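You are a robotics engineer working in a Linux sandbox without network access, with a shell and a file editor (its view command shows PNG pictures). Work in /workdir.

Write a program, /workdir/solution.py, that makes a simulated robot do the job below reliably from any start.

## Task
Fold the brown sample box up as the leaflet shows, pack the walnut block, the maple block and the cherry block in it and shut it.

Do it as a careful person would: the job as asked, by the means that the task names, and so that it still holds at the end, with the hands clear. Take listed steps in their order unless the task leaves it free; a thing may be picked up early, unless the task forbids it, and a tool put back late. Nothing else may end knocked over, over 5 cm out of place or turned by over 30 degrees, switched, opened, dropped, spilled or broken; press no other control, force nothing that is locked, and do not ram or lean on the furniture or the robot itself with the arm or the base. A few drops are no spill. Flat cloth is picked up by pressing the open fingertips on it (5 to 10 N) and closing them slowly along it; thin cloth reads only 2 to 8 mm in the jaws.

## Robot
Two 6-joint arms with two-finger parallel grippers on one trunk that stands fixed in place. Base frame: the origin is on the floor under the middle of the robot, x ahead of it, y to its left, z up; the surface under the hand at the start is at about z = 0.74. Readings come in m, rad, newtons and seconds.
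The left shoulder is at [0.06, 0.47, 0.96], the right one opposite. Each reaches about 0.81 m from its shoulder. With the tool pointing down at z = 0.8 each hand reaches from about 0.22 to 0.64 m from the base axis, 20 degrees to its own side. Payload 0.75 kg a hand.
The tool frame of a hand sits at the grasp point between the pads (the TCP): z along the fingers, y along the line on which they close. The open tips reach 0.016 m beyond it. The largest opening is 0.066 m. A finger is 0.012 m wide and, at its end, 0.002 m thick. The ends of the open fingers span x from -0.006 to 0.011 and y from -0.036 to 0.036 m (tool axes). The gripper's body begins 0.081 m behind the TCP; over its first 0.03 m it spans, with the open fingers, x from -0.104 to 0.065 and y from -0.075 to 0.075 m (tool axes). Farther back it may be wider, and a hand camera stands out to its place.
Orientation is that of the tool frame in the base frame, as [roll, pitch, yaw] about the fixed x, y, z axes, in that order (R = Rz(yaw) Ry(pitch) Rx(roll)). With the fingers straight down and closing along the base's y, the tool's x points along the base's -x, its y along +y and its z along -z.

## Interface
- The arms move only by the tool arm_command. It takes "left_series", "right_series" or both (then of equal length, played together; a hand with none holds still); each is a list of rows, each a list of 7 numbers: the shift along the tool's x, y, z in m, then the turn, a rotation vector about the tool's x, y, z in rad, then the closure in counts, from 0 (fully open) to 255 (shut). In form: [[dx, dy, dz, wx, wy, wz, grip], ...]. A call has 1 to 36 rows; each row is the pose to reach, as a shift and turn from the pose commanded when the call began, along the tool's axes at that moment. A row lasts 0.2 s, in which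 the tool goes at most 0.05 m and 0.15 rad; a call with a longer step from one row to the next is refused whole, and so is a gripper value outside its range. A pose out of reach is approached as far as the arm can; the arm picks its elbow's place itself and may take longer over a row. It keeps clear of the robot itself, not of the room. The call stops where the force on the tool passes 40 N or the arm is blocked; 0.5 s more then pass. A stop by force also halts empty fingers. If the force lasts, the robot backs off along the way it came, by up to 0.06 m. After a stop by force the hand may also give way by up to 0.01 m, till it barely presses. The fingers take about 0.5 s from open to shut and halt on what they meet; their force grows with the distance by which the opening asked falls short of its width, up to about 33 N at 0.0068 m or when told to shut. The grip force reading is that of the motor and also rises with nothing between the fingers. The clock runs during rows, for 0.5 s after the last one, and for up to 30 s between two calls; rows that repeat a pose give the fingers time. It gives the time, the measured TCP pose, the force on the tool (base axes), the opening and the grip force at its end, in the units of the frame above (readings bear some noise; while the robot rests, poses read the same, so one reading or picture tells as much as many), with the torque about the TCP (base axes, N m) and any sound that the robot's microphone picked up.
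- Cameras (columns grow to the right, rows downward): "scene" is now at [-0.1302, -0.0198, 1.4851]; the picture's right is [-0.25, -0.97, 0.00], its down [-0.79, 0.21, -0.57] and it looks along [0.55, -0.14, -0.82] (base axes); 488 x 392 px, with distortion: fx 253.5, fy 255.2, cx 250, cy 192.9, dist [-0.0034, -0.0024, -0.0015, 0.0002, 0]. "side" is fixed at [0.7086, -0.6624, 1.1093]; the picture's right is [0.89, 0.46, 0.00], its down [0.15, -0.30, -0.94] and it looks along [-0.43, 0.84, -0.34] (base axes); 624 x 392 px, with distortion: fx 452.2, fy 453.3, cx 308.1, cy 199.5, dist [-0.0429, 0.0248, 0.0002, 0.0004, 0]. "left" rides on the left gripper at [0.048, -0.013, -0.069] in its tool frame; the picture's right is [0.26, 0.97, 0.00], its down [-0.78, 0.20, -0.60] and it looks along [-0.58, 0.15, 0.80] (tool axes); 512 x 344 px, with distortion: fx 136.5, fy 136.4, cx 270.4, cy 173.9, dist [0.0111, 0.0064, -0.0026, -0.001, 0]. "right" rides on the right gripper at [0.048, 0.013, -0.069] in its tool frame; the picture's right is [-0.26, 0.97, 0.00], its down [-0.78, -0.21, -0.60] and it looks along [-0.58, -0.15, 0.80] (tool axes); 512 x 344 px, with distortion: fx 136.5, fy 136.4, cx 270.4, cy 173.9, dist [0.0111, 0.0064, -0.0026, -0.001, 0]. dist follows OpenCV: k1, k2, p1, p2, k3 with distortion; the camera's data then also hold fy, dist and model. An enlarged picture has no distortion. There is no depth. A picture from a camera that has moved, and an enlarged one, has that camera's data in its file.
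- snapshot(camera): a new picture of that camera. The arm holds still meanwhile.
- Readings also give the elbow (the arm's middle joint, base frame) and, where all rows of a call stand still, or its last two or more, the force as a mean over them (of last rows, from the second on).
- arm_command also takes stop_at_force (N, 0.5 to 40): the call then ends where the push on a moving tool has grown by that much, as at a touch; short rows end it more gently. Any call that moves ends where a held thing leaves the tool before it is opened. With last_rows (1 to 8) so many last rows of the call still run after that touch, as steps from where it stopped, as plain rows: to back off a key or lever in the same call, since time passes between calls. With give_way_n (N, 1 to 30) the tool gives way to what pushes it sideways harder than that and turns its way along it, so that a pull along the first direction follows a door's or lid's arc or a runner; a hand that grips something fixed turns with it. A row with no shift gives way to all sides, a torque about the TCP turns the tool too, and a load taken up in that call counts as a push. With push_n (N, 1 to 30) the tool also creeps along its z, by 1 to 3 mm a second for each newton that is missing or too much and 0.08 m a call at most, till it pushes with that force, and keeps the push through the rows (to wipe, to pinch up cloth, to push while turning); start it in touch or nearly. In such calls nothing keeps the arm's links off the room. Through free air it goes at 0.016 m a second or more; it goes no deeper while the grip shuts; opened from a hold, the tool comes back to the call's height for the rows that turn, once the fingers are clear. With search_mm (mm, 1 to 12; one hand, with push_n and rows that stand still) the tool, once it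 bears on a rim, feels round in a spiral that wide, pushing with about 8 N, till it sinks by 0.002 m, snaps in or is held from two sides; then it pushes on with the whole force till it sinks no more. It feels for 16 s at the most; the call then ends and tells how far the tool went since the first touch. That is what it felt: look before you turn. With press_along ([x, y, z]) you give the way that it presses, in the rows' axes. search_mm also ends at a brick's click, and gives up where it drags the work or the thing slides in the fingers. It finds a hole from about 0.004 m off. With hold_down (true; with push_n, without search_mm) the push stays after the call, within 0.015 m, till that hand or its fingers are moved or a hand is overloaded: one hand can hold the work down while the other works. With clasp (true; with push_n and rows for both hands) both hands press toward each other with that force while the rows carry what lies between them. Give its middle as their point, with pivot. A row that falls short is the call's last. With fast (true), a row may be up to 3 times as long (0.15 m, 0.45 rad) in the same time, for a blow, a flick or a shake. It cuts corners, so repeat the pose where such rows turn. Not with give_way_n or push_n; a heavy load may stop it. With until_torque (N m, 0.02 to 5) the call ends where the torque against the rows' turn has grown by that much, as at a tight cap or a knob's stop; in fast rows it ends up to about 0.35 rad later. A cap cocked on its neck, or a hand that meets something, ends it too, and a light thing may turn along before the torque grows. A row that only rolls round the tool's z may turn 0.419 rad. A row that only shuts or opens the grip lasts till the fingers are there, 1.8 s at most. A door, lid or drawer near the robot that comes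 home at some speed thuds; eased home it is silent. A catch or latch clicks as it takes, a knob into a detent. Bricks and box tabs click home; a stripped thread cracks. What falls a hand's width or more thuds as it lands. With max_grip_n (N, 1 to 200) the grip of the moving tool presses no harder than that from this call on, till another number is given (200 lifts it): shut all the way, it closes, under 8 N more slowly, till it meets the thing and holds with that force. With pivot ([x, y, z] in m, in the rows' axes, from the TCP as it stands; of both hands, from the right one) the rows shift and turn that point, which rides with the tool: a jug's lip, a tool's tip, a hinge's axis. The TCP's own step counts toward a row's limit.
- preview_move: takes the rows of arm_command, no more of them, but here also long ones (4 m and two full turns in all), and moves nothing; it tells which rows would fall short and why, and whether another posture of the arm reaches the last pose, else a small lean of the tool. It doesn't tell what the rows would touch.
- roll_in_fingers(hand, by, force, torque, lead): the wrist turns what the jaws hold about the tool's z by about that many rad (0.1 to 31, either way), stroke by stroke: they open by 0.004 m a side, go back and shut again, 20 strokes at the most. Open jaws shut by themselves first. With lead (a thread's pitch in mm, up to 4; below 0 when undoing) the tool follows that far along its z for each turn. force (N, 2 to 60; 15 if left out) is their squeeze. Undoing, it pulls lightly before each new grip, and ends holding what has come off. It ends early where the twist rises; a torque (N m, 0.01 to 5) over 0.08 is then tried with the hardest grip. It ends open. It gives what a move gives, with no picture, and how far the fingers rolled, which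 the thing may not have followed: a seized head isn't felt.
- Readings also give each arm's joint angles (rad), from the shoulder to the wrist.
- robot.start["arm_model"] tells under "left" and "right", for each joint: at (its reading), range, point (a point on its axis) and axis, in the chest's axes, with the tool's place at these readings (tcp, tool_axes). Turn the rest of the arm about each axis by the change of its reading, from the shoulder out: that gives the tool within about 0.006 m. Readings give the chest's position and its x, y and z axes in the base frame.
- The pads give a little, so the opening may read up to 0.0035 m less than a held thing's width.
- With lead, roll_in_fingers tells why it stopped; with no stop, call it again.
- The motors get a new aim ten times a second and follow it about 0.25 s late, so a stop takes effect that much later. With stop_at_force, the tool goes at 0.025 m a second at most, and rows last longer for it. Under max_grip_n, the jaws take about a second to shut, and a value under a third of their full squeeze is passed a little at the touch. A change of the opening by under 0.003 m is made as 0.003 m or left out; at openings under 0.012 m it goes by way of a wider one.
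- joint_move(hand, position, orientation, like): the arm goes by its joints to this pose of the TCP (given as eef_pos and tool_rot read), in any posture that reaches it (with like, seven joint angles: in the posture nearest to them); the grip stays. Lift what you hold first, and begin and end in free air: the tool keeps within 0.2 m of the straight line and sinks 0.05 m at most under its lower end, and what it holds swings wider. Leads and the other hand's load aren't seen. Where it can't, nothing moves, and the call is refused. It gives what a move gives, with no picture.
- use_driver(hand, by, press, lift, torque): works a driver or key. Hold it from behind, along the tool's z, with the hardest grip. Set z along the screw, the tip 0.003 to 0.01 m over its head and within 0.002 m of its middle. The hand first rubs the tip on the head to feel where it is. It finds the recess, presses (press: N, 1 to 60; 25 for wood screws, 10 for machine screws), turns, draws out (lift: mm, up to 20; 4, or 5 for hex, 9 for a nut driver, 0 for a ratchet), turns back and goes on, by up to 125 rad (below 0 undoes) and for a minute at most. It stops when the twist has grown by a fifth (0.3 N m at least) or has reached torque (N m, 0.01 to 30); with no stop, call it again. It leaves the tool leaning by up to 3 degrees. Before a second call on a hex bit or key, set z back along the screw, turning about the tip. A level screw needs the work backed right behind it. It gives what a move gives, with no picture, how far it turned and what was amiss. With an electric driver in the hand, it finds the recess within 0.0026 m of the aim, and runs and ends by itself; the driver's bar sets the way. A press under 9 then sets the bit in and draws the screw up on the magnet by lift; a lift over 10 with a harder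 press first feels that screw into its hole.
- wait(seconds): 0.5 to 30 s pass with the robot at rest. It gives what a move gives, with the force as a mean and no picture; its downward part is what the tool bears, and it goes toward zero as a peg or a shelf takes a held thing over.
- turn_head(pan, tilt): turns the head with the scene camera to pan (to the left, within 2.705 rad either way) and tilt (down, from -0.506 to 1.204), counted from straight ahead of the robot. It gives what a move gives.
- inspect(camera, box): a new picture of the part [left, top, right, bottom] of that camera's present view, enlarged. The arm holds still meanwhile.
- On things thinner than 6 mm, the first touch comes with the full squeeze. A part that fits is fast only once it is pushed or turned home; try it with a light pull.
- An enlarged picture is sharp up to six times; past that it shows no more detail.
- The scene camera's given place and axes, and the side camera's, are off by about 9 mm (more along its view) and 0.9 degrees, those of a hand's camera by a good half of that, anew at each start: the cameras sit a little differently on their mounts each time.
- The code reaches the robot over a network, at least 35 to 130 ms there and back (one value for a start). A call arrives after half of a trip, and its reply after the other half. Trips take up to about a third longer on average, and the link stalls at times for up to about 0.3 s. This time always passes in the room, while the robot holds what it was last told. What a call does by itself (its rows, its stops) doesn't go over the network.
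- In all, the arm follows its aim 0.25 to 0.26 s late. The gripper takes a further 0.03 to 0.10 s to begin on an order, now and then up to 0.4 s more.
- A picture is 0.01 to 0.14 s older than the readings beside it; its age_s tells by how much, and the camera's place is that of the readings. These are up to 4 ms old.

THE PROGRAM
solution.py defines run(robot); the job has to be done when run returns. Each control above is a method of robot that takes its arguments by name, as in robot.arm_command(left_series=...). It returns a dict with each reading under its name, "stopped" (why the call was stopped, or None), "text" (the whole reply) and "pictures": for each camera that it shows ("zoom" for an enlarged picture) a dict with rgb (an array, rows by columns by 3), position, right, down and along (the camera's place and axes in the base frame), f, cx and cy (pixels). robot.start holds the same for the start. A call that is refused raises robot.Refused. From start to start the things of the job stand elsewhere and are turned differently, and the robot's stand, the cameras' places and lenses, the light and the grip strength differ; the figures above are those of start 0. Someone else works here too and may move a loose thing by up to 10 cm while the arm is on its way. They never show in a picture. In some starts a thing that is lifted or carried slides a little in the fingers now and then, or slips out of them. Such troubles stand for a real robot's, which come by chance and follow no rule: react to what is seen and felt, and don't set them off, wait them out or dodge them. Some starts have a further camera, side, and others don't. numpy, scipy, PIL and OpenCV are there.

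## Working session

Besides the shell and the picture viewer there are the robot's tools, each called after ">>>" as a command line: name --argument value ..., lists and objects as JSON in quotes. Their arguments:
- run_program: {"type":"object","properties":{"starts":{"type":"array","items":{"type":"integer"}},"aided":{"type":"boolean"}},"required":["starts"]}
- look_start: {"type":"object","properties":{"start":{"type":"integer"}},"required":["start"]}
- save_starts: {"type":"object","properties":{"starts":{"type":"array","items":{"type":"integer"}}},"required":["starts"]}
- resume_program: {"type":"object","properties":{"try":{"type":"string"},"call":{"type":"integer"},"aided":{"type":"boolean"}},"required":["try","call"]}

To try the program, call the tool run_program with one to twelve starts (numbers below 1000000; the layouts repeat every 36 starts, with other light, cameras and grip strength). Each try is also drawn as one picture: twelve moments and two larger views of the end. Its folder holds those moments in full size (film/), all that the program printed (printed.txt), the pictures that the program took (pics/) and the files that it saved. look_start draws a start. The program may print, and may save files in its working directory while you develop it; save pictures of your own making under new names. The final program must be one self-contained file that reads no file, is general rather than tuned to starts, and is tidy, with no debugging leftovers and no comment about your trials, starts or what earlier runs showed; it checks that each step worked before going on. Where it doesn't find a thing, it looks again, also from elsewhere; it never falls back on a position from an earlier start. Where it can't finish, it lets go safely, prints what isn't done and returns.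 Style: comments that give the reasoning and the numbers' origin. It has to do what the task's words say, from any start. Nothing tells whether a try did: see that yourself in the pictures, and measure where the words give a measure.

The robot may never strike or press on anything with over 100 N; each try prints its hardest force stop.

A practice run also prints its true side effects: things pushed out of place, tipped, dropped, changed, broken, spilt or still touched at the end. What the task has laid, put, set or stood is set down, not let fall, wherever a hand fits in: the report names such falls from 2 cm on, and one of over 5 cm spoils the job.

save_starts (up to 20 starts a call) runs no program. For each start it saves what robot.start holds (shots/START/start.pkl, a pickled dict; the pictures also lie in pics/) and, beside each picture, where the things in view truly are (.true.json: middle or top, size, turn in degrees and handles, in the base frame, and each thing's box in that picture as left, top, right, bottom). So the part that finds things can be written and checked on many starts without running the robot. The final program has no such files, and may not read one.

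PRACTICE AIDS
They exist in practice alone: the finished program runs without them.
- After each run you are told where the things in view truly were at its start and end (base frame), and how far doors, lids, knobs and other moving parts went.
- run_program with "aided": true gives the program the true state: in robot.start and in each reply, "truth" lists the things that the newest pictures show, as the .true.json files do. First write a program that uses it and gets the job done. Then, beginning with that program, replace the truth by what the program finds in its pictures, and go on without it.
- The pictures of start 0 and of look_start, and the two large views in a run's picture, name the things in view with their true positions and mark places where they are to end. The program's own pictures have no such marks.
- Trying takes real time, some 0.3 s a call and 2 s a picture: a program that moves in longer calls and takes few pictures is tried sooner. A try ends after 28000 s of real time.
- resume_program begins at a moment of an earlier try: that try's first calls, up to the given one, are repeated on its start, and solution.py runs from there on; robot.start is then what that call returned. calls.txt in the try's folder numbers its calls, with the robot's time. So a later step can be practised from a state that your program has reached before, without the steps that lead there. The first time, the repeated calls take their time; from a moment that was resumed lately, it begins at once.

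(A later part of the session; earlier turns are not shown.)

```bash
cd /workdir && cat src/c_vision.py
```

```text
# ---------------------------------------------------------------- pictures

OUTLINE = [(0, -176.1), (27.5, -176.1), (29.5, -179), (60.5, -179), (62.5, -176.1), (76, -176.1), (78.6, -127.1),
           (82.5, -127.1), None,
           (84.2, -127.1), (84.2, -136.7), (114.8, -136.7), (124.7, -116.9), (124.7, -78.6), (126.6, -78.6),
           (126.6, 78.6), (124.7, 78.6), (124.7, 110.3), (114.8, 130.6), (84.2, 130.6), None,
           (77.8, 133.3), (84.2, 134.4), (92.3, 139.8), (102.2, 151.5), (114.4, 172.4), (114.4, 258.4),
           (77.8, 272.4), (77.8, 279.6), (72.7, 280), (61.2, 316), (0, 316), None,
           (26.9, -77), (26.9, -72.4), (63.3, -72.4), (63.3, -77), (26.9, -77)]


def outline_samples():
    points, normals = [], []
    for a, b in zip(OUTLINE[:-1], OUTLINE[1:]):
        if a is None or b is None or np.hypot(*np.subtract(b, a)) < 6:
            continue
        length, t = np.hypot(*np.subtract(b, a)), unit(np.subtract(b, a))
        count = max(1, int((length - 3) / 4))
        for s, side in itertools.product((np.arange(count) + 0.5) / count, (1, -1)):
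            p = a + t * (1.5 + s * (length - 3))
            points.append([side * p[0] * MM, p[1] * MM, CARD / 2])
            normals.append([side * t[1], -t[0], 0])
    return np.array(points), np.array(normals)


RIM, RIM_OUT = outline_samples()


def sample(image, uv):
    grid = np.asarray(uv, np.float32).reshape(len(uv), -1, 2)
    values = cv2.remap(image, grid[..., 0], grid[..., 1], cv2.INTER_LINEAR, borderMode=cv2.BORDER_REPLICATE)
    return values.reshape(uv.shape[:-1] + image.shape[2:])


class View:
    """A picture and the camera that took it."""

    def __init__(self, picture, card=None):
        self.rgb, self.card = picture["rgb"].astype(np.float32), card
        self.height, self.width = self.rgb.shape[:2]
        self.f = np.array([picture["f"], picture.get("fy", picture["f"])])
        self.centre = np.array([picture["cx"], picture["cy"]])
        self.dist = picture.get("dist")
        u, _, v = np.linalg.svd(np.column_stack([picture["right"], picture["down"], picture["along"]]))
        self.told = self.pose = pose(picture["position"], u @ v)
        self.free = np.ones(self.rgb.shape[:2], np.float32)
        self.warm = cv2.GaussianBlur(self.rgb[..., 0] - self.rgb[..., 2], (0, 0), 0.7)

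    def lens(self, points):
        """Pixels of points given in the camera's frame."""
        xy = points[..., :2] / np.maximum(points[..., 2:], 1e-3)
        if self.dist is not None:
            k1, k2, p1, p2, k3 = self.dist
            x, y = np.moveaxis(np.clip(xy, -4, 4), -1, 0)
            r2 = x * x + y * y
            k = 1 + r2 * (k1 + r2 * (k2 + r2 * k3))
            xy = np.stack([x * k + 2 * p1 * x * y + p2 * (r2 + 2 * x * x), y * k + p1 * (r2 + 2 * y * y) + 2 * p2 * x * y], -1)
        return self.centre + self.f * xy

    def pixels(self, points):
        return self.lens(apply(inverse(self.pose), points))

    def meet(self, uv, plane):
        """Where the rays through these pixels meet a frame's xy plane, leaving out the lens's slight distortion."""
        eye = inverse(plane) @ self.pose
        rays = np.insert((uv - self.centre) / self.f, 2, 1, -1) @ eye[:3, :3].T
        return apply(plane, eye[:3, 3] - rays * eye[2, 3] / rays[..., 2:])

    def inside(self, uv, margin=3):
        return ((uv > margin) & (uv < [self.width - 1 - margin, self.height - 1 - margin])).all(-1)

    def hide(self, corners, margin):
        """Mark the pixels behind a convex thing as of no use."""
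        local = apply(inverse(self.pose), corners)
        i, j = np.triu_indices(len(local), 1)
        dense = np.concatenate([local[i] + s * (local[j] - local[i]) for s in np.linspace(0, 1, 7)])
        dense = dense[dense[:, 2] > 0.004]
        if len(dense) > 2:
            hull = cv2.convexHull(np.clip(self.lens(dense), -3000, 3000).astype(np.int32))
            cv2.fillConvexPoly(self.free, hull, 0)
            cv2.polylines(self.free, [hull], True, 0, 2 * margin + 1)


def fit_blank(view, X, reaches=(16, 10, 6, 4, 3, 2, 2)):
    """Refine the flat blank's pose X in a camera's frame from the steps from card to table.
    Returns the pose, its information matrix, and the number and share of the rim's points that fit."""
    along = np.cross(RIM_OUT, [0, 0, 1.0])
    for reach in reaches:
        uv = view.lens(apply(X, RIM))
        t = unit(view.lens(apply(X, RIM + 1e-4 * along)) - uv)
        n = np.column_stack([t[:, 1], -t[:, 0]])
        n *= np.sign(((view.lens(apply(X, RIM + 1e-4 * RIM_OUT)) - uv) * n).sum(1))[:, None]
        steps = np.arange(-reach - 1, reach + 1.01, 0.5)
        line = uv[:, None] + n[:, None] * steps[:, None]
        warm = sample(view.warm, line)
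        drop = (warm[:, :-2] - warm[:, 2:]) * (sample(view.free, line)[:, 1:-1] > 0.99)
        i, k = np.arange(len(uv)), np.clip(drop.argmax(1), 1, drop.shape[1] - 2)
        a, b, c = drop[i, k - 1], drop[i, k], drop[i, k + 1]
        edge = uv + n * (steps[k + 1] + 0.25 * np.clip((a - c) / np.minimum(a - 2 * b + c, -1e-6), -2, 2))[:, None]
        seen = (apply(X, RIM)[:, 2] > 0.02) & view.inside(uv) & (sample(view.free, uv[:, None])[:, 0] > 0.99)
        used = seen & (b > 3)
        if used.sum() < 20:
            return X, np.zeros((6, 6)), 0, 0
        for _ in range(4):
            local = apply(X, RIM)
            miss = ((edge - view.lens(local)) * n).sum(1)
            slope = np.column_stack([((view.lens(local + d) - view.lens(local)) * n).sum(1) / 1e-5 for d in 1e-5 * np.eye(3)])
            J = np.hstack([slope, np.cross(local, slope)])
            weight = used / (1 + (miss / max(0.4, reach / 4)) ** 2)
            information = J.T @ (J * weight[:, None])
            damping = np.diag([1e4] * 3 + [1e2] * 3) * (reach / 4) ** 2 * (10 if reach > 5 else 1)
            X = twist(np.linalg.solve(information + damping, J.T @ (weight * miss))) @ X
    good = (used & (np.abs(miss) < 1)).sum()
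    return X, information, good, good / seen.sum()


def search_blank(view, X):
    """As fit_blank, from a guess that may be some degrees off: first try turns of the camera."""
    best = []
    for a, b in itertools.product(np.radians(np.arange(-10, 10.1, 1.25)), repeat=2):
        Y = pose(R=rot([a, b, 0])) @ X
        local = apply(Y, RIM)
        uv = view.lens(local)
        n = unit(view.lens(apply(Y, RIM + 1e-4 * RIM_OUT)) - uv)
        pair = np.stack([uv - 4 * n, uv + 4 * n], 1)
        seen = (local[:, 2] > 0.02) & view.inside(uv) & (sample(view.free, pair).min(1) > 0.99)
        best.append((np.clip(-np.diff(sample(view.warm, pair))[:, 0], -20, 20) @ seen, a, b))
    fits = [fit_blank(view, pose(R=rot([a, b, 0])) @ X) for _, a, b in sorted(best)[-3:] + [(0, 0, 0)]]
    return max(fits, key=lambda fit: fit[2] * fit[3])


def table_map(view, xs, ys):
    """The picture redrawn on the table's plane: colours and points, with x down the rows."""
    x, y = np.meshgrid(xs, ys, indexing="ij")
    points = np.stack([x, y, np.full_like(x, TABLE)], -1)
    return sample(view.rgb, view.pixels(points)), points


def overhead(view, middle, half, step):
    """What a camera in the same place would see if it looked straight down: on the table, a pixel is `step` wide everywhere."""
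    xs, ys = (m + np.arange(-h, h, step) for m, h in zip(middle, half))
    rgb, points = table_map(view, xs, ys)
    eye, uv = view.pose[:3, 3], view.pixels(points)
    top = View({"rgb": rgb, "f": (eye[2] - TABLE) / step, "cx": (eye[1] - ys[0]) / step, "cy": (eye[0] - xs[0]) / step,
                "position": eye, "right": [0, 1, 0], "down": [1, 0, 0], "along": [0, 0, -1]}, view.card)
    top.free, top.step = np.float32(view.inside(uv) & (sample(view.free, uv) > 0.99)), step
    return top


def find_table_edge(view):
    """The y at which the table ends on the right: the first step in colour that runs all along x."""
    ys = np.arange(-0.28, -0.55, -0.005)
    colours = np.log(table_map(view, np.arange(0.28, 0.56, 0.005), ys)[0] + 5)
    # The bare top's grain makes steps of up to 0.06, its edge one of over 0.25.
    steps = np.median(np.abs(colours[:, 3:] - colours[:, :-3]).max(-1), 0)
    return ys[np.argmax(np.r_[steps > 0.12, True]) + 2]


def find_leaflet(view):
    """Points round the leaflet, the largest white thing. It faces the robot and leans back by 30 degrees."""
    colours, points = table_map(view, np.arange(0.5, 0.8, 0.003), np.arange(-0.6, 0.7, 0.003))
    white = colours.min(-1)
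    _, labels, stats, _ = cv2.connectedComponentsWithStats(np.uint8(white > 0.72 * np.percentile(white, 95)))
    sheet = points[labels == 1 + stats[1:, cv2.CC_STAT_AREA].argmax()]
    foot = pose([sheet[:, 0].min(), 0, TABLE], rot_y(np.radians(-60)))
    # Only its lowest third has the table behind it, and not the pale wall.
    low = view.meet(view.pixels(sheet[ConvexHull(sheet[:, :2]).vertices]), foot)
    return np.vstack([low, low + 0.21 * foot[:3, 0]])


def whitener(information, turn):
    """The matrix that scales a pose's error to unit spread. No pose is trusted to under 0.4 mm and this turn."""
    floor = np.diag([0.0004 ** 2] * 3 + [turn ** 2] * 3)
    return np.linalg.cholesky(np.linalg.inv(0.4 * np.linalg.inv(information + np.eye(6)) + floor)).T


def calibrate(arms, shots, blank):
    """Fit joint offsets, base shift and camera mount of both arms, and the blank's place,
    to shots of (arm, joints, camera in the tip frame as told, blank in the camera, information)."""
    spread = np.r_[np.tile(np.r_[[0.012, 0.012, 0.015, 0.04, 0.04, 0.04], [0.006] * 3, [0.005] * 3, [0.008] * 3], 2), 0.03, 0.03, 0.1]
    roots = [whitener(shot[4], 0.0015) for shot in shots]

    def take(x):
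        x = x * spread
        for arm, part in zip(arms, (x[:15], x[15:30])):
            arm.offsets, arm.shift, arm.mount = part[:6], part[6:9], twist(part[9:])
        return on_table(*(blank + x[30:]))

    def misses(x):
        B = take(x)
        return np.concatenate([x] + [root @ untwist(X @ inverse(B) @ arm.tip(q) @ camera @ arm.mount)
                                     for root, (arm, q, camera, X, _) in zip(roots, shots)])

    fit = least_squares(misses, np.zeros(33), method="lm")
    return take(fit.x), np.sqrt((fit.fun[33:].reshape(-1, 6) ** 2).mean(1))


def head_error(view, blank):
    """The motion that takes the head's camera from its given place to where it sees the blank as the hands do."""
    X, information, count, _ = search_blank(view, inverse(view.told) @ blank)
    root = whitener(information, 0.0004)
    spread = np.array([0.007, 0.007, 0.012, 0.012, 0.012, 0.012])
    fit = least_squares(lambda x: np.r_[x, root @ untwist(X @ inverse(blank) @ view.told @ twist(x * spread))], np.zeros(6), method="lm")
    return view.told @ twist(fit.x * spread) @ inverse(view.told) if count > 40 else None


# Hand poses that look at the blank from many postures: x, y, z, lean's heading, lean, jaws' turn.
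CALIBRATION = [(0.32, 0.22, 0.88, 90, 10, 60), (0.38, 0.10, 0.85, 170, 30, 0), (0.36, 0.0, 0.85, 115, 30, 30),
               (0.33, 0.10, 0.86, 120, 15, -40), (0.30, 0.18, 0.86, -30, 15, -70), (0.40, 0.12, 0.85, 60, 30, -70),
               (0.34, 0.02, 0.84, 120, 25, -130), (0.33, 0.16, 0.86, 70, 45, -90)]


def blur(image, sigma):
    return cv2.GaussianBlur(image, (0, 0), sigma)


def ramp(image, low, high):
    return np.clip((image - low) / (high - low), 0, 1).astype(np.float32)


def paint(view, shapes):
    """Paint convex shapes, given as (corners, channel values), over each other. Drawn twice as fine, for soft edges."""
    image = np.zeros((2 * view.height, 2 * view.width, 2), np.uint8)
    uv = np.int32(np.round(32 * view.pixels(np.vstack([corners for corners, _ in shapes])) + 8))
    for part, (_, values) in zip(np.split(uv, np.cumsum([len(corners) for corners, _ in shapes])), shapes):
        cv2.fillConvexPoly(image, cv2.convexHull(part), values, shift=4)
    return cv2.resize(image, (view.width, view.height), interpolation=cv2.INTER_AREA).astype(np.float32) / 255


class Match:
    """Fits a model to a picture. `shapes(x)` paints it; `seen` and `weight` have the painting's two channels."""

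    def __init__(self, view, shapes, seen, weight):
        self.view, self.shapes, self.seen, self.weight = view, shapes, blur(seen, 1.2), weight

    def miss(self, x):
        return (self.weight * (blur(paint(self.view, self.shapes(x)), 1.2) - self.seen)).ravel()

    def cost(self, x):
        miss = self.miss(x)
        return miss @ miss

    def shows(self, x, share):
        """Whether a fifth of the model is in view, and this share of that looks as it should."""
        painted = paint(self.view, self.shapes(x))[..., 0]
        visible = painted * self.weight[..., 0]
        return visible.sum() > 0.2 * painted.sum() and (visible * self.seen[..., 0]).sum() > share * visible.sum()

    def scan(self, x, k, values):
        """Try these values for one of the parameters."""
        return min((np.r_[x[:k], value, x[k + 1:]] for value in np.r_[x[k], values]), key=self.cost)

    def refine(self, start, steps, spreads):
        """Gauss-Newton with slopes by differences; the spreads hold back what the picture does not show."""
        free = spreads > 0
        moves, hold, x = np.diag(steps)[free], 10 * (steps[free] / spreads[free]) ** 2, np.zeros(free.sum())
        for _ in range(4):
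            J = np.array([self.miss(start + x @ moves + d / 2) - self.miss(start + x @ moves - d / 2) for d in moves])
            rows, first = np.flatnonzero(np.abs(J).max(0) > 0.01), x
            J = J[:, rows]
            for _ in range(4):
                x = x - np.linalg.solve(J @ J.T + np.diag(hold + 0.3), J @ self.miss(start + x @ moves)[rows] + hold * x)
            if np.abs(x - first).max() < 0.7:
                break
        return start + x @ moves

    def search(self, x, turns, reach):
        """Try all places within reach, at these turns; x begins with the model's x, y and yaw."""
        small, best = functools.partial(cv2.resize, dsize=None, fx=1 / 3, fy=1 / 3, interpolation=cv2.INTER_AREA), []
        step = 3 * self.view.step
        border = int(reach / step)
        gain = np.pad(small((self.weight ** 2 * (2 * self.seen - 1))[..., 0]), border)
        for yaw in x[2] + turns:
            y = np.r_[x[:2], yaw, x[3:]]
            gains = cv2.matchTemplate(gain, small(paint(self.view, self.shapes(y))[..., 0]), cv2.TM_CCORR)
            y[:2] += step * (np.array(np.unravel_index(gains.argmax(), gains.shape)) - border)
            best.append((gains.max(), len(best), y))
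        return max(best)[2]


def warmth(view):
    """Log of red over blue, less that of the table. Card has 0.5, white 0.12."""
    rgb = blur(view.rgb, 0.6) + 2
    ratio = np.log(rgb[..., 0] / rgb[..., 2])
    # Till the card's tone is known the hands are aside, and the table fills most of the picture.
    return ratio - (np.percentile(ratio[view.free > 0], 25) if view.card is None else view.card[:2].sum() - 0.5)


def match_box(view, box, edges):
    """The box shows by its outline against the table and, card on card, by the dashes of its corrugated edges."""
    warm, bright = warmth(view), np.log(view.rgb.mean(-1) + 2)
    dashes = ramp(blur(np.abs(bright - blur(bright, 1.5)), 1.0), 0.03, 0.09)
    inner = cv2.erode(np.float32(blur(warm, 2) > 0.3), np.ones((5, 5))) * edges
    eye = view.pose[:3, 3]

    def shapes(x):
        frames, result = box.of(x).frames(), []
        # Seen from above, the higher panels cover the lower ones.
        for name in sorted(PANELS, key=lambda name: frames[name][2] @ MIDDLE[name]):
            slab = apply(frames[name], SLABS[name])
            result.append((slab.reshape(-1, 3), (255, 0)))
            toward = (eye - frames[name][:3, 3]) @ frames[name][:3, :2]
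            result += [(slab[:, [k - 1, k]].reshape(-1, 3), (255, 255)) for k, out in CUT_EDGES[name] if out @ toward > 0]
        return result

    return Match(view, shapes, np.dstack([ramp(warm, 0.1, 0.42), dashes]), np.dstack([view.free, view.free * inner]))


def fit_folds(match, x, loose):
    """Refine the box's numbers. The loose panels may stand at any angle, others hardly move, and those never bent lie flat."""
    steps = np.r_[0.002, 0.002, 0.012, [1.0 if name in ("back wall", "lid") else 4.0 for name in CREASES]]
    spreads = np.r_[0.02, 0.02, 0.1, [30.0 if name in loose else 1.5 * (angle != 0) for name, angle in zip(CREASES, x[3:])]]
    for name in loose[:0:-1] + loose:
        x = match.scan(x, 3 + CREASES.index(name), np.arange(-70 if name.endswith(" ear") else 0, 125, 5.0))
    return match.refine(x, steps, spreads)


def fit_box(match, box, loose=(), turns=np.arange(-36, 37, 3), reach=0.12):
    """The box within `reach` and these turns (degrees) of where it was, or None if it is not there."""
    # Panels that hang on each other are hard to find one by one, so they are also tried all folded and all sprung back.
    bent = loose[:1] + tuple(name for name in loose if not name.endswith(" ear"))
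    starts = [box] + [Box(box.place, box.angles | dict.fromkeys(bent, angle)) for angle in (90, set_after(90))[:len(loose)]]
    elsewhere = [box.of(match.search(start.numbers(), np.radians(turns), reach)) for start in starts]
    starts += [start for start in elsewhere if start.away_from(box) > 0.01]
    x = min((fit_folds(match, start.numbers(), loose) for start in starts), key=match.cost)
    return box.of(x) if match.shows(x, 0.85) else None


# Mean tones in the head's and the hands' pictures, less those of the card, and the spread of the first.
TONES = {"walnut": (0.1, -0.06, -0.7, 0.04), "maple": (-0.055, -0.065, 0.25, 0.035), "cherry": (0.48, -0.075, -0.4, 0.09),
         "label": (-0.13, -0.21, 0.35, 0.035), "table": (-0.2, -0.32, -0.12, 0.035), "card": (0, 0, -0.1, 0.035),
         "shade": (0.01, -0.01, -0.75, 0.035)}


def tones(view):
    """Logs of red over green, of green over blue, and of the brightness."""
    logs = np.log(blur(view.rgb, 0.8) + 3)
    return np.dstack([-np.diff(logs), logs.mean(-1)])


def card_tone(view, blank):
    points = view.pixels(apply(blank, RIM - 0.01 * RIM_OUT))[:, None]
    return np.median(sample(tones(view), points)[view.inside(points) & (sample(view.free, points) > 0.99)], 0)


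def wood(view, name):
    """How likely each pixel is to show this block."""
    tone = tones(view) - view.card
    odds = np.dstack([np.exp(-0.5 * (((tone - mean) / (spread, 0.04, 0.3)) ** 2).sum(-1)) for *mean, spread in TONES.values()])
    odds = np.float32(odds / (odds.sum(-1, keepdims=True) + 1e-3)) * view.free[..., None]
    # Where two colours meet, they mix into thin lines of a third. A label belongs to the wood around it.
    disc, k = cv2.getStructuringElement(cv2.MORPH_ELLIPSE, (7, 7)), BLOCKS.index(name)
    near = blur(cv2.morphologyEx(odds[..., :3], cv2.MORPH_OPEN, disc), 12)
    likely = odds[..., k] + odds[..., 3] * near[..., k] / (near.sum(-1) + 0.005)
    return cv2.morphologyEx(cv2.morphologyEx(likely, cv2.MORPH_CLOSE, disc), cv2.MORPH_OPEN, disc)


def match_block(view, likely, place, sides):
    """`place(x)` gives the block for the parameters x; `sides` is the chance that no neighbour hides its sides."""
    def shapes(x):
        corners = place(x).corners()
        return [(corners, (255 * sides, 0)), (corners[1::2], (255, 0))]

    return Match(view, shapes, np.dstack([likely, 0 * likely]), np.dstack([view.free, 0 * likely]))


def spot_block(view, name):
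    """A first guess from a view of the whole table: the x and y that show most of the block's colour."""
    likely = blur(wood(view, name), 0.02 / view.step)
    row, column = np.unravel_index(likely.argmax(), likely.shape)
    return view.meet(np.array([column, row]), pose([0, 0, TABLE + LYING[2]]))[:2]


def fit_block(view, name, guesses):
    """A block within 6 cm of the guesses, which differ in the face it lies on; None if there is none."""
    middle = view.meet(view.pixels(guesses[0].place[:3, 3]), pose([0, 0, TABLE]))
    view = overhead(view, middle, (0.12, 0.12), 0.001)
    likely, fits = wood(view, name), []
    for guess in guesses:
        match = match_block(view, likely, guess.at, 0.55)
        x = match.search(np.r_[guess.place[:2, 3], 0], np.radians(np.arange(-90, 90, 7.5)), 0.06)
        x = match.refine(x, np.array([0.002, 0.002, 0.04]), np.array([0.05, 0.05, 1]))
        if match.shows(x, 0.6):
            # The first guess is by far the likeliest.
            fits.append((match.cost(x) * (1 if guess is guesses[0] else 1.3), len(fits), guess.at(x)))
    return min(fits)[2] if fits else None


def fit_held(view, name, block):
    """A block in the fingers, which may have slid and tilted between them, or None if it does not show."""
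    def place(x):
        return Block(block.place @ pose([x[0], 0, x[1]], rot_y(x[2])), block.size)

    match = match_block(view, wood(view, name), place, 1)
    slid = match.scan(np.zeros(3), 0, np.arange(-0.045, 0.046, 0.003))
    starts = [slid, match.scan(slid, 2, np.arange(-0.6, 0.61, 0.06))]
    x = min((match.refine(x, np.array([0.002, 0.002, 0.04]), np.array([0.02, 0.005, 0.1])) for x in starts), key=match.cost)
    return place(x) if match.shows(x, 0.6) else None
```

```bash
cd /workdir && sed -n 1,480p src/d_job.py
```

```text
# ---------------------------------------------------------------- the job

# Here both arms reach all creases, and a hand at the near ones clears the robot's deck. The first y
# puts the whole blank midway between the arms, the second serves the work on the box's tray.
WORK_X, BLANK_Y, TRAY_Y = 0.39, -0.108, -0.04
# With a straighter elbow than this (rad), the joints' friction reads as 30 N and sets off force stops.
BENT = 0.73
# N m that a crease 150 mm long takes while it gives way.
CREASE_TORQUE = 0.24
# mm from the front crease to the inner wall's edge, and m that the jaws read on the finished front wall at most.
FRONT, DOUBLE_WALL = DEPTH["front wall"] + DEPTH["wall top"] + DEPTH["inner wall"], 0.0105
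# The jaws' opening on the way down to a block: 10 mm to spare on each side.
GRIP = 0.056
# The blocks lie across the box, from the back to the front, which leaves the wings 17 mm. Each is lowered at the first y (mm),
# a finger's room from the one before, and slid to the second. Behind the third it leaves room for the next one or the flap.
SLOTS = [(44, 44, 16), (-4, 9, -17), (-37, -34, -62)]
# Panels that may change their angles while the first one is worked on.
LOOSE = {"far side": ("far side", "far front ear", "far back ear"), "near side": ("near side", "near front ear", "near back ear"),
         "back wall": ("back wall", "lid")}


class Hands:
    """What the two hands do, whatever they work on."""

    def __init__(self, robot):
        self.robot, self.body = robot, Body(robot)
        self.left, self.right = self.arms = self.body.arms
        self.box = None

    def other(self, arm):
        return self.right if arm is self.left else self.left

    def move(self, paths, **options):
        self.body.move(paths, **options)

    def safe_height(self, arm):
        """Over this height a hand clears the box; the right one never has to pass over the open lid."""
        if not self.box:
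            return 0.9
        skip = LID if arm is self.right and 10 < self.box.angles["back wall"] and self.box.angles["lid"] < 30 else ()
        return max(self.box.corners(name)[:, 2].max() for name in PANELS if name not in skip) + 0.045

    def rise(self, *arms):
        """Take the hands straight up till they are over everything, or as far as they reach."""
        paths = {}
        for arm in arms:
            tip = arm.tip(arm.planned)
            way = max(self.safe_height(arm) - tip[2, 3], 0.006)
            while way > 0.006 and arm.joints_for(moved(tip, way * UP)) is None:
                way -= 0.005
            # The push is let off first, or the rising fingers would drag the box along.
            paths[arm] = [Point(moved(tip, 0.002 * UP), step=0.0011), Point(moved(tip, way * UP), step=0.015)]
        self.move(paths, max_grip_n=200)

    def travel(self, goals, opening=None):
        """Bring hands that are in free air over their goals."""
        for arm in goals:
            if arm.unsure:
                self.body.fix_aim(arm, moved(arm.tip(), 0.02 * UP))
        self.move({arm: [Point(moved(tip, UP * max(self.safe_height(arm) - tip[2, 3], 0)), opening, step=0.04, by_joints=True)]
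                   for arm, tip in goals.items()}, learn=True)

    def retire(self, *arms):
        """Put hands aside, where they hide nothing from the head's camera."""
        self.travel({arm: rest(arm) for arm in arms})

    def back_off(self):
        """Let go and draw both hands out along their fingers, whatever they were at."""
        for arm in self.arms:
            tip = arm.tip()
            if tip[2, 3] < self.safe_height(arm) + 0.03:
                with contextlib.suppress(Setback):
                    self.move({arm: [Point(tip, min(arm.width + 0.012, OPEN), dwell=3)]}, max_grip_n=200)
                    # A panel may be wedged between the fingers, so they go on opening as they draw out.
                    self.move({arm: [Point(tip @ pose([0, 0, -0.012]), OPEN, step=0.003), Point(tip @ pose([0, 0, -0.035]), step=0.008)]})
                with contextlib.suppress(Setback):
                    self.rise(arm)

    def attempt(self, action):
        """Run an action and end with the hands aside; False if it met a setback."""
        try:
            action()
            self.retire(*self.arms)
            return True
        except Setback as setback:
            print("setback:", setback)
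            self.back_off()
            self.retire(*self.arms)
            return False

    @staticmethod
    def in_reach(arm, options):
        """Those paths (lists of tip poses) that the arm follows with ease, the one that rolls the wrist least first."""
        rated = []
        for tips in options:
            postures = [arm.joints_for(moved(tip, height * UP)) for tip in tips for height in (0, 0.07)]
            if all(q is not None and q[2] > BENT and q[4] > 0.3 and np.minimum(q - JOINT_LOW, JOINT_HIGH - q).min() > 0.06
                   for q in postures):
                rated.append((np.abs(np.array(postures)[:, 5]).max(), len(rated), tips))
        return [tips for *_, tips in sorted(rated)]

    def set_down(self, goals, force):
        """Set shut fingertips down at their goals and leave them pressing."""
        self.move({arm: [Point(moved(tip, 0.006 * UP), step=0.015), Point(tip, push=-force * UP, step=0.003)]
                   for arm, tip in goals.items()})


class Watcher(Hands):
    """Keeps track of the box and the blocks, mainly with the head's camera."""

    def __init__(self, robot):
        super().__init__(robot)
        self.blocks, self.carried, self.leaflet, self.table_edge = {}, None, None, None
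        self.head, self.head_error, self.card = None, np.eye(4), {}

    def zoom(self, point, half):
        """An enlarged picture from the head that spans `half` to either side of a point."""
        size = np.array([self.head.width, self.head.height]) - 1
        share = np.clip(2 * half * self.head.f[0] / np.linalg.norm(point - self.head.pose[:3, 3]) / size[0], 1 / 6, 1)
        corner = np.clip(self.head.pixels(np.array(point)) - share * size / 2, 0, (1 - share) * size)
        reply = self.robot.inspect(camera="scene", box=np.r_[corner, corner + share * size].round().astype(int).tolist())
        view = View(reply["pictures"]["zoom"], self.card.get("scene"))
        view.pose = self.head_error @ view.told
        for hull in [DECK, self.leaflet] + self.left.hulls() + self.right.hulls():
            view.hide(hull, 4)
        return view

    def hand_view(self, arm):
        view = View(self.robot.snapshot(camera=arm.name)["pictures"][arm.name], self.card.get(arm.name))
        view.in_hand = inverse(arm.chain(arm.q)[0] @ TIP) @ view.told
        view.pose = arm.tip() @ view.in_hand @ arm.mount
        for hull in [DECK, self.leaflet] + arm.hulls()[:2]:
            view.hide(hull, 6)
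        return view

    def surveys(self):
        """Views of the whole table: from the head, and then from each hand for what is hidden from there."""
        yield self.zoom([0.46, 0, TABLE], 0.6)
        for arm in self.arms:
            self.travel({arm: pose([0.38, -0.17 * arm.sign, 1.0], lean(180, 15, 0))}, OPEN)
            view = self.hand_view(arm)
            self.retire(arm)
            yield view

    def glance(self, *loose):
        """Update the box from a close picture; False if it is not within 12 cm of where it was."""
        for _ in range(3):
            before = self.box
            view = self.zoom(before.at(0, 65), 0.29)
            for block in self.blocks.values():
                view.hide(block.corners(), 4)
            # Once the lid is bent over, its print would pass for cut edges.
            edges = "lid" not in loose and before.angles["lid"] < 30
            found = fit_box(match_box(overhead(view, before.at(40, 65), (0.22, 0.28), 0.0015), before, edges), before, loose)
            if not found:
                return False
            self.box = found
            if found.away_from(before) < 0.03:
                break
        return True

    def look(self, *loose):
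        """Find the box, wherever it is, while the hands are free. The loose panels may stand at any angle."""
        if self.box:
            self.box.base = "floor"
            if self.glance(*loose):
                return
        guess = Box(on_table(WORK_X, 0, 0), self.box.angles if self.box else ())
        for view in self.surveys():
            match = match_box(overhead(view, (0.42, 0.07), (0.27, 0.48), 0.002), guess, False)
            found = fit_box(match, guess, loose, np.arange(-180, 180, 5), 0.3)
            if found:
                self.box = found
                self.glance(*loose)
                return
        raise Trouble("the box cannot be found")

    def check_box(self):
        before = self.box
        if not self.glance() or self.box.away_from(before) > 0.008:
            raise Setback("the box is no longer where it was")

    def approach(self, goals, opening):
        """Travel to the box. Unless a hand holds it, someone may have moved it meanwhile."""
        self.travel(goals, opening)
        if all(arm in goals or arm.tip()[2, 3] > TABLE + 0.07 for arm in self.arms):
            self.check_box()

    def press(self, goals, force):
        self.approach(goals, 0.0)
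        self.set_down(goals, force)

    def find_blocks(self):
        """Find the blocks that show; one may be missing for lying under another."""
        card, blocks = self.box.surface(), {}
        for count, view in enumerate(self.surveys()):
            table = overhead(view, (0.47, (self.table_edge + 0.55) / 2), (0.27, (0.55 - self.table_edge) / 2), 0.002)
            for name in [name for name in BLOCKS if name not in blocks]:
                spot = spot_block(table, name)
                on_card = gap(card[card[:, 2] < TABLE + 2 * CARD, :2], [spot]) < 0.008
                guess = Block(on_table(*spot, 0, LYING[2] / 2 + CARD * on_card))
                close = view if count else self.zoom(guess.place[:3, 3], 0.16)
                if self.box.angles["near side"] > 30:
                    close.hide(self.box.corners("near side"), 2)
                found = fit_block(close, name, [guess])
                if found:
                    blocks[name] = found
            if len(blocks) == len(BLOCKS):
                break
        # A block that slipped over another lies flat on it or leans on it; a grip 14 mm higher suits both.
        top = blocks.get(self.carried)
        if top and any(name not in blocks or name != self.carried and top.covers(blocks[name]) for name in BLOCKS):
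            blocks[self.carried] = Block(moved(top.place, 0.014 * UP))
        self.blocks = blocks

    def block_shift(self, name, arm):
        """How a block's place differs from what was thought, as the hand over it sees it."""
        block = self.blocks[name]
        seen = fit_block(self.hand_view(arm), name, [block, block.on_edge()])
        if seen:
            by = wrap(yaw_of(seen.place) - yaw_of(block.place), np.pi)
            if np.linalg.norm((seen.place - block.place)[:2, 3]) < 0.02 and abs(by) < 0.25:
                numbers = np.r_[seen.place[:2, 3], yaw_of(block.place) + by]
                self.blocks[name] = seen.at(numbers)
                return block.at(numbers).place @ inverse(block.place)
        raise Setback(f"the {name} block is no longer where it was")

    def shoot_blank(self):
        """Calibrate the arms on pictures of the blank; returns its place, or None if the pictures do not agree."""
        shots, blank, card = [], self.box.place, {arm: [] for arm in self.arms}
        for arm in self.arms:
            for x, y, z, toward, by, jaws in CALIBRATION:
                tip = pose([x, -arm.sign * y, z], lean(-arm.sign * toward, by, -arm.sign * jaws))
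                self.move({arm: [Point(tip, step=0.035, by_joints=True)]}, learn=True)
                view = self.hand_view(arm)
                X, information, count, share = search_blank(view, inverse(view.pose) @ blank)
                if count > 40 and share > 0.7:
                    shots.append((arm, arm.q.copy(), view.in_hand, X, information))
                    card[arm].append(card_tone(view, view.pose @ X))
                    blank, misses = calibrate(self.arms, shots, self.box.numbers()[:3])
            self.retire(arm)
        if min(map(len, card.values())) < 4 or misses.max() > 3:
            return None
        self.card.update({arm.name: np.median(tone, 0) for arm, tone in card.items()})
        return blank

    def begin(self):
        """Hands and cameras are some degrees off their readings. The blank, whose shape is known, serves to calibrate them."""
        self.robot.turn_head(pan=0.0, tilt=1.0)
        for arm in self.arms:
            self.body.fix_aim(arm, rest(arm))
        self.head = View(self.robot.snapshot(camera="scene")["pictures"]["scene"])
        self.leaflet = find_leaflet(self.head)
        for _ in range(3):
            self.look()
            before, blank = self.box, self.shoot_blank()
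            self.look()
            if blank is None or self.box.away_from(before) > 0.003:
                continue
            view = self.zoom(self.box.at(0, 65), 0.3)
            error = head_error(view, blank)
            if error is not None:
                view.pose, self.head.pose = error @ view.told, error @ self.head.told
                self.box, self.head_error, self.card["scene"] = Box(blank), error, card_tone(view, blank)
                self.leaflet, self.table_edge = find_leaflet(self.head), find_table_edge(self.head)
                return
        raise Trouble("the arms could not be calibrated")


class Carrier(Watcher):
    """Handling of the blocks."""

    def other_blocks(self, name, over=TABLE):
        """Points that cover the other blocks whose middles lie over this height."""
        return np.vstack([np.empty((0, 2))] + [block.footprint() for other, block in self.blocks.items()
                                               if other != name and block.place[2, 3] > over])

    def arc(self, arm, start, end, load):
        """Tip poses along the joints' own way between two poses, or none if that is out of reach. The load, given by
        its corners in the tip frame, passes 12 mm over blocks and walls, but no higher, in case it slips."""
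        ends = [arm.joints_for(tip) for tip in (start, end)]
        if any(q is None for q in ends):
            return []
        tips = [arm.tip(q) for q in np.linspace(*ends, int(apart(start, end)[0] / 0.025) + 5)]
        card = self.box.surface()
        tree, arc = cKDTree(card[:, :2]), []
        for tip in tips:
            corners = apply(tip, load)
            below = card[sum(tree.query_ball_point(corners[:, :2], 0.06), []), 2]
            arc.append(moved(tip, UP * (below.max(initial=TABLE + CARD + LYING[2]) + 0.012 - corners[:, 2].min())))
        return arc if all(arm.joints_for(tip) is not None for tip in arc) else []

    def clear_way(self, arm, start, end, block):
        """Whether hand and block stay off the deck, the leaflet and the box on the way between two poses."""
        hand, load = np.vstack(hand_hulls(OPEN)), apply(inverse(start), block.corners())
        arc = self.arc(arm, start, end, load)
        corners = np.vstack([apply(start, hand)] + [apply(tip, np.vstack([hand, load])) for tip in arc + [end]])
        (foot, low, _), high = self.leaflet.min(0), self.leaflet[:, 1].max()
        beside = (corners[:, 1] < low - 0.04) | (corners[:, 1] > high + 0.04)
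        before = corners[:, 0] < foot - 0.015 + 0.4 * (corners[:, 2] - TABLE)
        on_deck = (corners[:, ::2] < DECK.max(0)[::2] + 0.02).all(1)
        card = np.vstack([apply(inverse(tip), self.box.surface()) for tip in (start, end)])
        on_box = [((card > part.min(0) - 0.008) & (card < part.max(0) + 0.008)).all(1).any() for part in hand_hulls(OPEN)[2:]]
        return bool(arc) and (beside | before).all() and not on_deck.any() and not any(on_box)

    def grips(self, arm, block, goal):
        """Tip poses for holding a block across its width where it lies and at a goal, or None."""
        for by in range(0, 31, 5):
            # The lower corner of the fingertips stays 7 mm over the block's underside.
            height = 0.007 + 0.006 * np.sin(np.radians(by)) - block.size[2] / 2
            holds = [pose([0, 0, height], lean(0, way * by, jaws)) for way in (1, -1) for jaws in (0, 180)]
            options = [[block.place @ hold, goal @ pose(R=rot_z(end)) @ hold] for hold in holds for end in (0, np.pi)]
            for tips in self.in_reach(arm, options):
                if self.clear_way(arm, *tips, block):
                    return tips
        return None

    def hemmed_in(self, name):
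        """Whether another block or a wall leaves no room for an open finger beside this one."""
        place, card = self.blocks[name].place, self.box.surface()
        others = np.vstack([self.other_blocks(name, place[2, 3] - 0.01), card[card[:, 2] > TABLE + 0.01, :2]])
        return gap(others, outline(place, (0.01, GRIP / 2))) < 0.009

    def work_area(self):
        """Points that cover all places where the box will lie."""
        return np.vstack([footprint(blend(self.box.place, on_table(WORK_X, BLANK_Y, 0), s)) for s in (0, 0.33, 0.67, 1)])

    def parking(self, name):
        """Free spots right of the work area. From there the blocks get into the box without passing over its lid."""
        area, others, spots = self.work_area(), self.other_blocks(name), []
        for x in (0.40, 0.53, 0.66, 0.27, 0.57):
            for y in np.arange(-0.3, max(self.table_edge + 0.04, -0.435), -0.01):
                spot = Block(on_table(x, y, 0, LYING[2] / 2))
                ground = np.vstack([spot.footprint(), outline(spot.place, (0.02, 0.032))])
                if gap(area, spot.footprint()) > 0.036 and gap(others, ground) > 0.024:
                    spots.append(spot.place)
                    break
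        return spots

    def relay(self, name):
        """Free spots in the middle, where the right hand can take over from the left; those on the bare table first."""
        card, others, parking = footprint(self.box.place), self.other_blocks(name), self.parking(name)
        bare, covered = [], []
        for x, y, yaw in itertools.product(np.arange(0.38, 0.53, 0.02), (0, -0.03, 0.03, -0.06), (0, np.pi / 2)):
            spot = Block(on_table(x, y, yaw, LYING[2] / 2))
            area = spot.footprint()
            if gap(others, area) > 0.035 and area[:, 0].max() < self.leaflet[:, 0].min() - 0.03:
                if gap(card, area) > 0.012:
                    bare.append(spot.place)
                else:
                    covered.append(moved(spot.place, CARD * UP))
        return (spot for spot in bare + covered if any(self.grips(self.right, Block(spot), end) for end in parking))

    def slide_block(self, arm, start, end):
        """Slide a block under the fingertips, whose rubber grips it better than the surface under it does."""
        self.set_down({arm: start}, 8)
        self.move({arm: [Point(end, push=-8 * UP + 3 * unit((end - start)[:3, 3]), step=0.005)]})
        self.rise(arm)

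    def pull(self, name):
        """Draw a block that cannot be gripped toward the nearer arm and into the open, with a fingertip on its top."""
        block, card = self.blocks[name], self.box.surface()
        arm = min(self.arms, key=lambda a: np.linalg.norm(a.shoulder - block.place[:3, 3]))
        toward = np.degrees(np.arctan2(*(arm.shoulder - block.place[:3, 3])[1::-1]))
        others = np.vstack([card[:, :2], self.other_blocks(name)])
        ways = [0.05 * heading(toward + turn) for turn in (0, -25, 25, -50, 50, -90, 90)]
        way = max(ways, key=lambda w: min(gap(others, block.footprint() + w[:2]), 0.02))
        # A finger near the leading edge would tip the block up, so it bears behind the middle.
        top = block.place[:3, 3] + UP * (block.size[2] / 2 + 0.002) - 0.36 * block.size[1] * unit(way)
        for by in range(20, 56, 5):
            for tips in self.in_reach(arm, [[pose(p, lean(toward, by, toward + 180)) for p in (top, top + way)]]):
                self.travel({arm: tips[0]}, 0.0)
                shift = self.block_shift(name, arm)
                return self.slide_block(arm, shift @ tips[0], shift @ tips[1])
        raise Trouble(f"the {name} block is out of reach")

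    def check_grip(self, name, arm):
        if abs(arm.width + 0.001 - self.blocks[name].size[1]) > 0.005:
            raise Setback(f"the {name} block is not in the fingers")

    def in_fingers(self, name, arm, planned):
        """A held block's corners in the tip frame, and how far it is off its planned pose along its length."""
        self.check_grip(name, arm)
        block = Block(arm.tip() @ planned, self.blocks[name].size)
        seen = fit_held(self.hand_view(arm), name, block) or block
        distance, angle = apart(seen.place, block.place)
        if distance > 0.025 or angle > 0.26:
            raise Setback(f"the {name} block sits askew in the fingers")
        return apply(inverse(arm.tip()), seen.corners()), (inverse(block.place) @ seen.place)[0, 3]

    def swing(self, arm, arc):
        if not arc:
            raise Setback("the block cannot be carried to its place")
        self.move({arm: [Point(arc[0], step=0.012)] + [Point(tip, step=0.03, by_joints=True) for tip in arc[1:]]})

    def put(self, name, arm, tip, slide=0):
        """Set a block down, after sliding it just over the surface."""
        self.check_grip(name, arm)
        self.move({arm: [Point(moved(tip, 0.006 * UP), step=0.012), Point(moved(tip, 0.002 * UP + slide), step=0.003),
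                         Point(moved(tip, -0.001 * UP + slide), step=0.003, dwell=1)]})
        self.move({arm: [Point(arm.tip(arm.planned), self.blocks[name].size[1] + 0.005, dwell=2)]})
        self.rise(arm)

    def carry(self, name, arm, start, end, slide=0):
        """Move a block between two tip poses; after a setback it is put back where it was."""
        self.travel({arm: moved(start, 0.07 * UP)}, GRIP)
        start = self.block_shift(name, arm) @ start
        planned, load = inverse(start) @ self.blocks[name].place, apply(inverse(start), self.blocks[name].corners())
        self.move({arm: [Point(moved(start, 0.02 * UP), step=0.015), Point(start, step=0.006)]})
        self.move({arm: [Point(start, 0.0, dwell=4)]}, max_grip_n=25)
        self.carried = name
        try:
            # The grip is looked at once more before the block is raised over a wall.
            for last_leg in (False, True):
                load, off = self.in_fingers(name, arm, planned)
                goal = moved(end, -off * (end @ planned)[:3, 0])
                arc = self.arc(arm, arm.tip(arm.planned), goal, load)
                self.swing(arm, arc if last_leg else list(itertools.takewhile(lambda tip: tip[2, 3] < arc[0][2, 3] + 0.02, arc)))
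            if self.in_box(end):
                self.check_box()
            self.put(name, arm, goal, slide)
        except Setback:
            with contextlib.suppress(Setback):
                self.check_grip(name, arm)
                if np.linalg.norm((arm.tip() - start)[:2, 3]) > 0.01:
                    self.swing(arm, self.arc(arm, arm.tip(arm.planned), start, load))
                self.put(name, arm, start)
            raise
        self.blocks[name], self.carried = Block(end @ planned, self.blocks[name].size), None

    def clear_block(self, todo):
        """One move toward clearing the work area: the right hand parks, the left one relays, or a block is drawn in."""
        free = [name for name in todo if not self.hemmed_in(name)]
        for arm, spots in ((self.right, self.parking), (self.left, self.relay)):
            for name in sorted(free, key=lambda n: np.linalg.norm(self.blocks[n].place[:3, 3] - arm.shoulder)):
                for spot in spots(name):
                    tips = self.grips(arm, self.blocks[name], spot)
                    if tips:
                        return self.carry(name, arm, *tips)
        self.pull(min(todo, key=lambda name: self.blocks[name].place[0, 3]))

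    def clear_table(self):
        """The blank has to be pulled out to where the blocks lie, so they are put aside first."""
        for _ in range(20):
            self.look()
            self.find_blocks()
            area = self.work_area()
            todo = [name for name, block in self.blocks.items()
                    if block.place[1, 3] > -0.27 or gap(area, block.footprint()) < 0.02]
            if not todo:
                return self.need_all_blocks()
            self.attempt(lambda: self.clear_block(todo))
        raise Trouble("the blocks could not be put aside")

    def need_all_blocks(self):
        for name in BLOCKS:
            if name not in self.blocks:
                raise Trouble(f"the {name} block cannot be found")

    def in_box(self, place):
        return self.box.angles["front wall"] > 60 and np.abs((inverse(self.box.place) @ place)[:2, 3]).max() < 0.08

    def slot(self, y):
        return self.box.place @ pose([0, y * MM, (CARD + LYING[2]) / 2])

    def straighten(self, name, y):
        """Slide a block that lies in the box to this y; two fingertips on its top also turn it."""
        place, slot = self.blocks[name].place, self.slot(y)
        start = pose(place[:3, 3], rot_z(wrap(yaw_of(place), np.pi)))
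        holds = [pose([0, 0, LYING[2] / 2 + 0.003], lean(-90, by, jaws)) for by in (10, 20) for jaws in (90, -90)]
        for hold in holds:
            for tips in self.in_reach(self.right, [[start @ hold, slot @ hold]]):
                self.approach({self.right: tips[0]}, 0.05)
                return self.slide_block(self.right, *tips)
        raise Trouble(f"the {name} block is out of reach")

    def pack_block(self, name, lower, y):
        tips = not self.hemmed_in(name) and self.grips(self.right, self.blocks[name], self.slot(lower))
```

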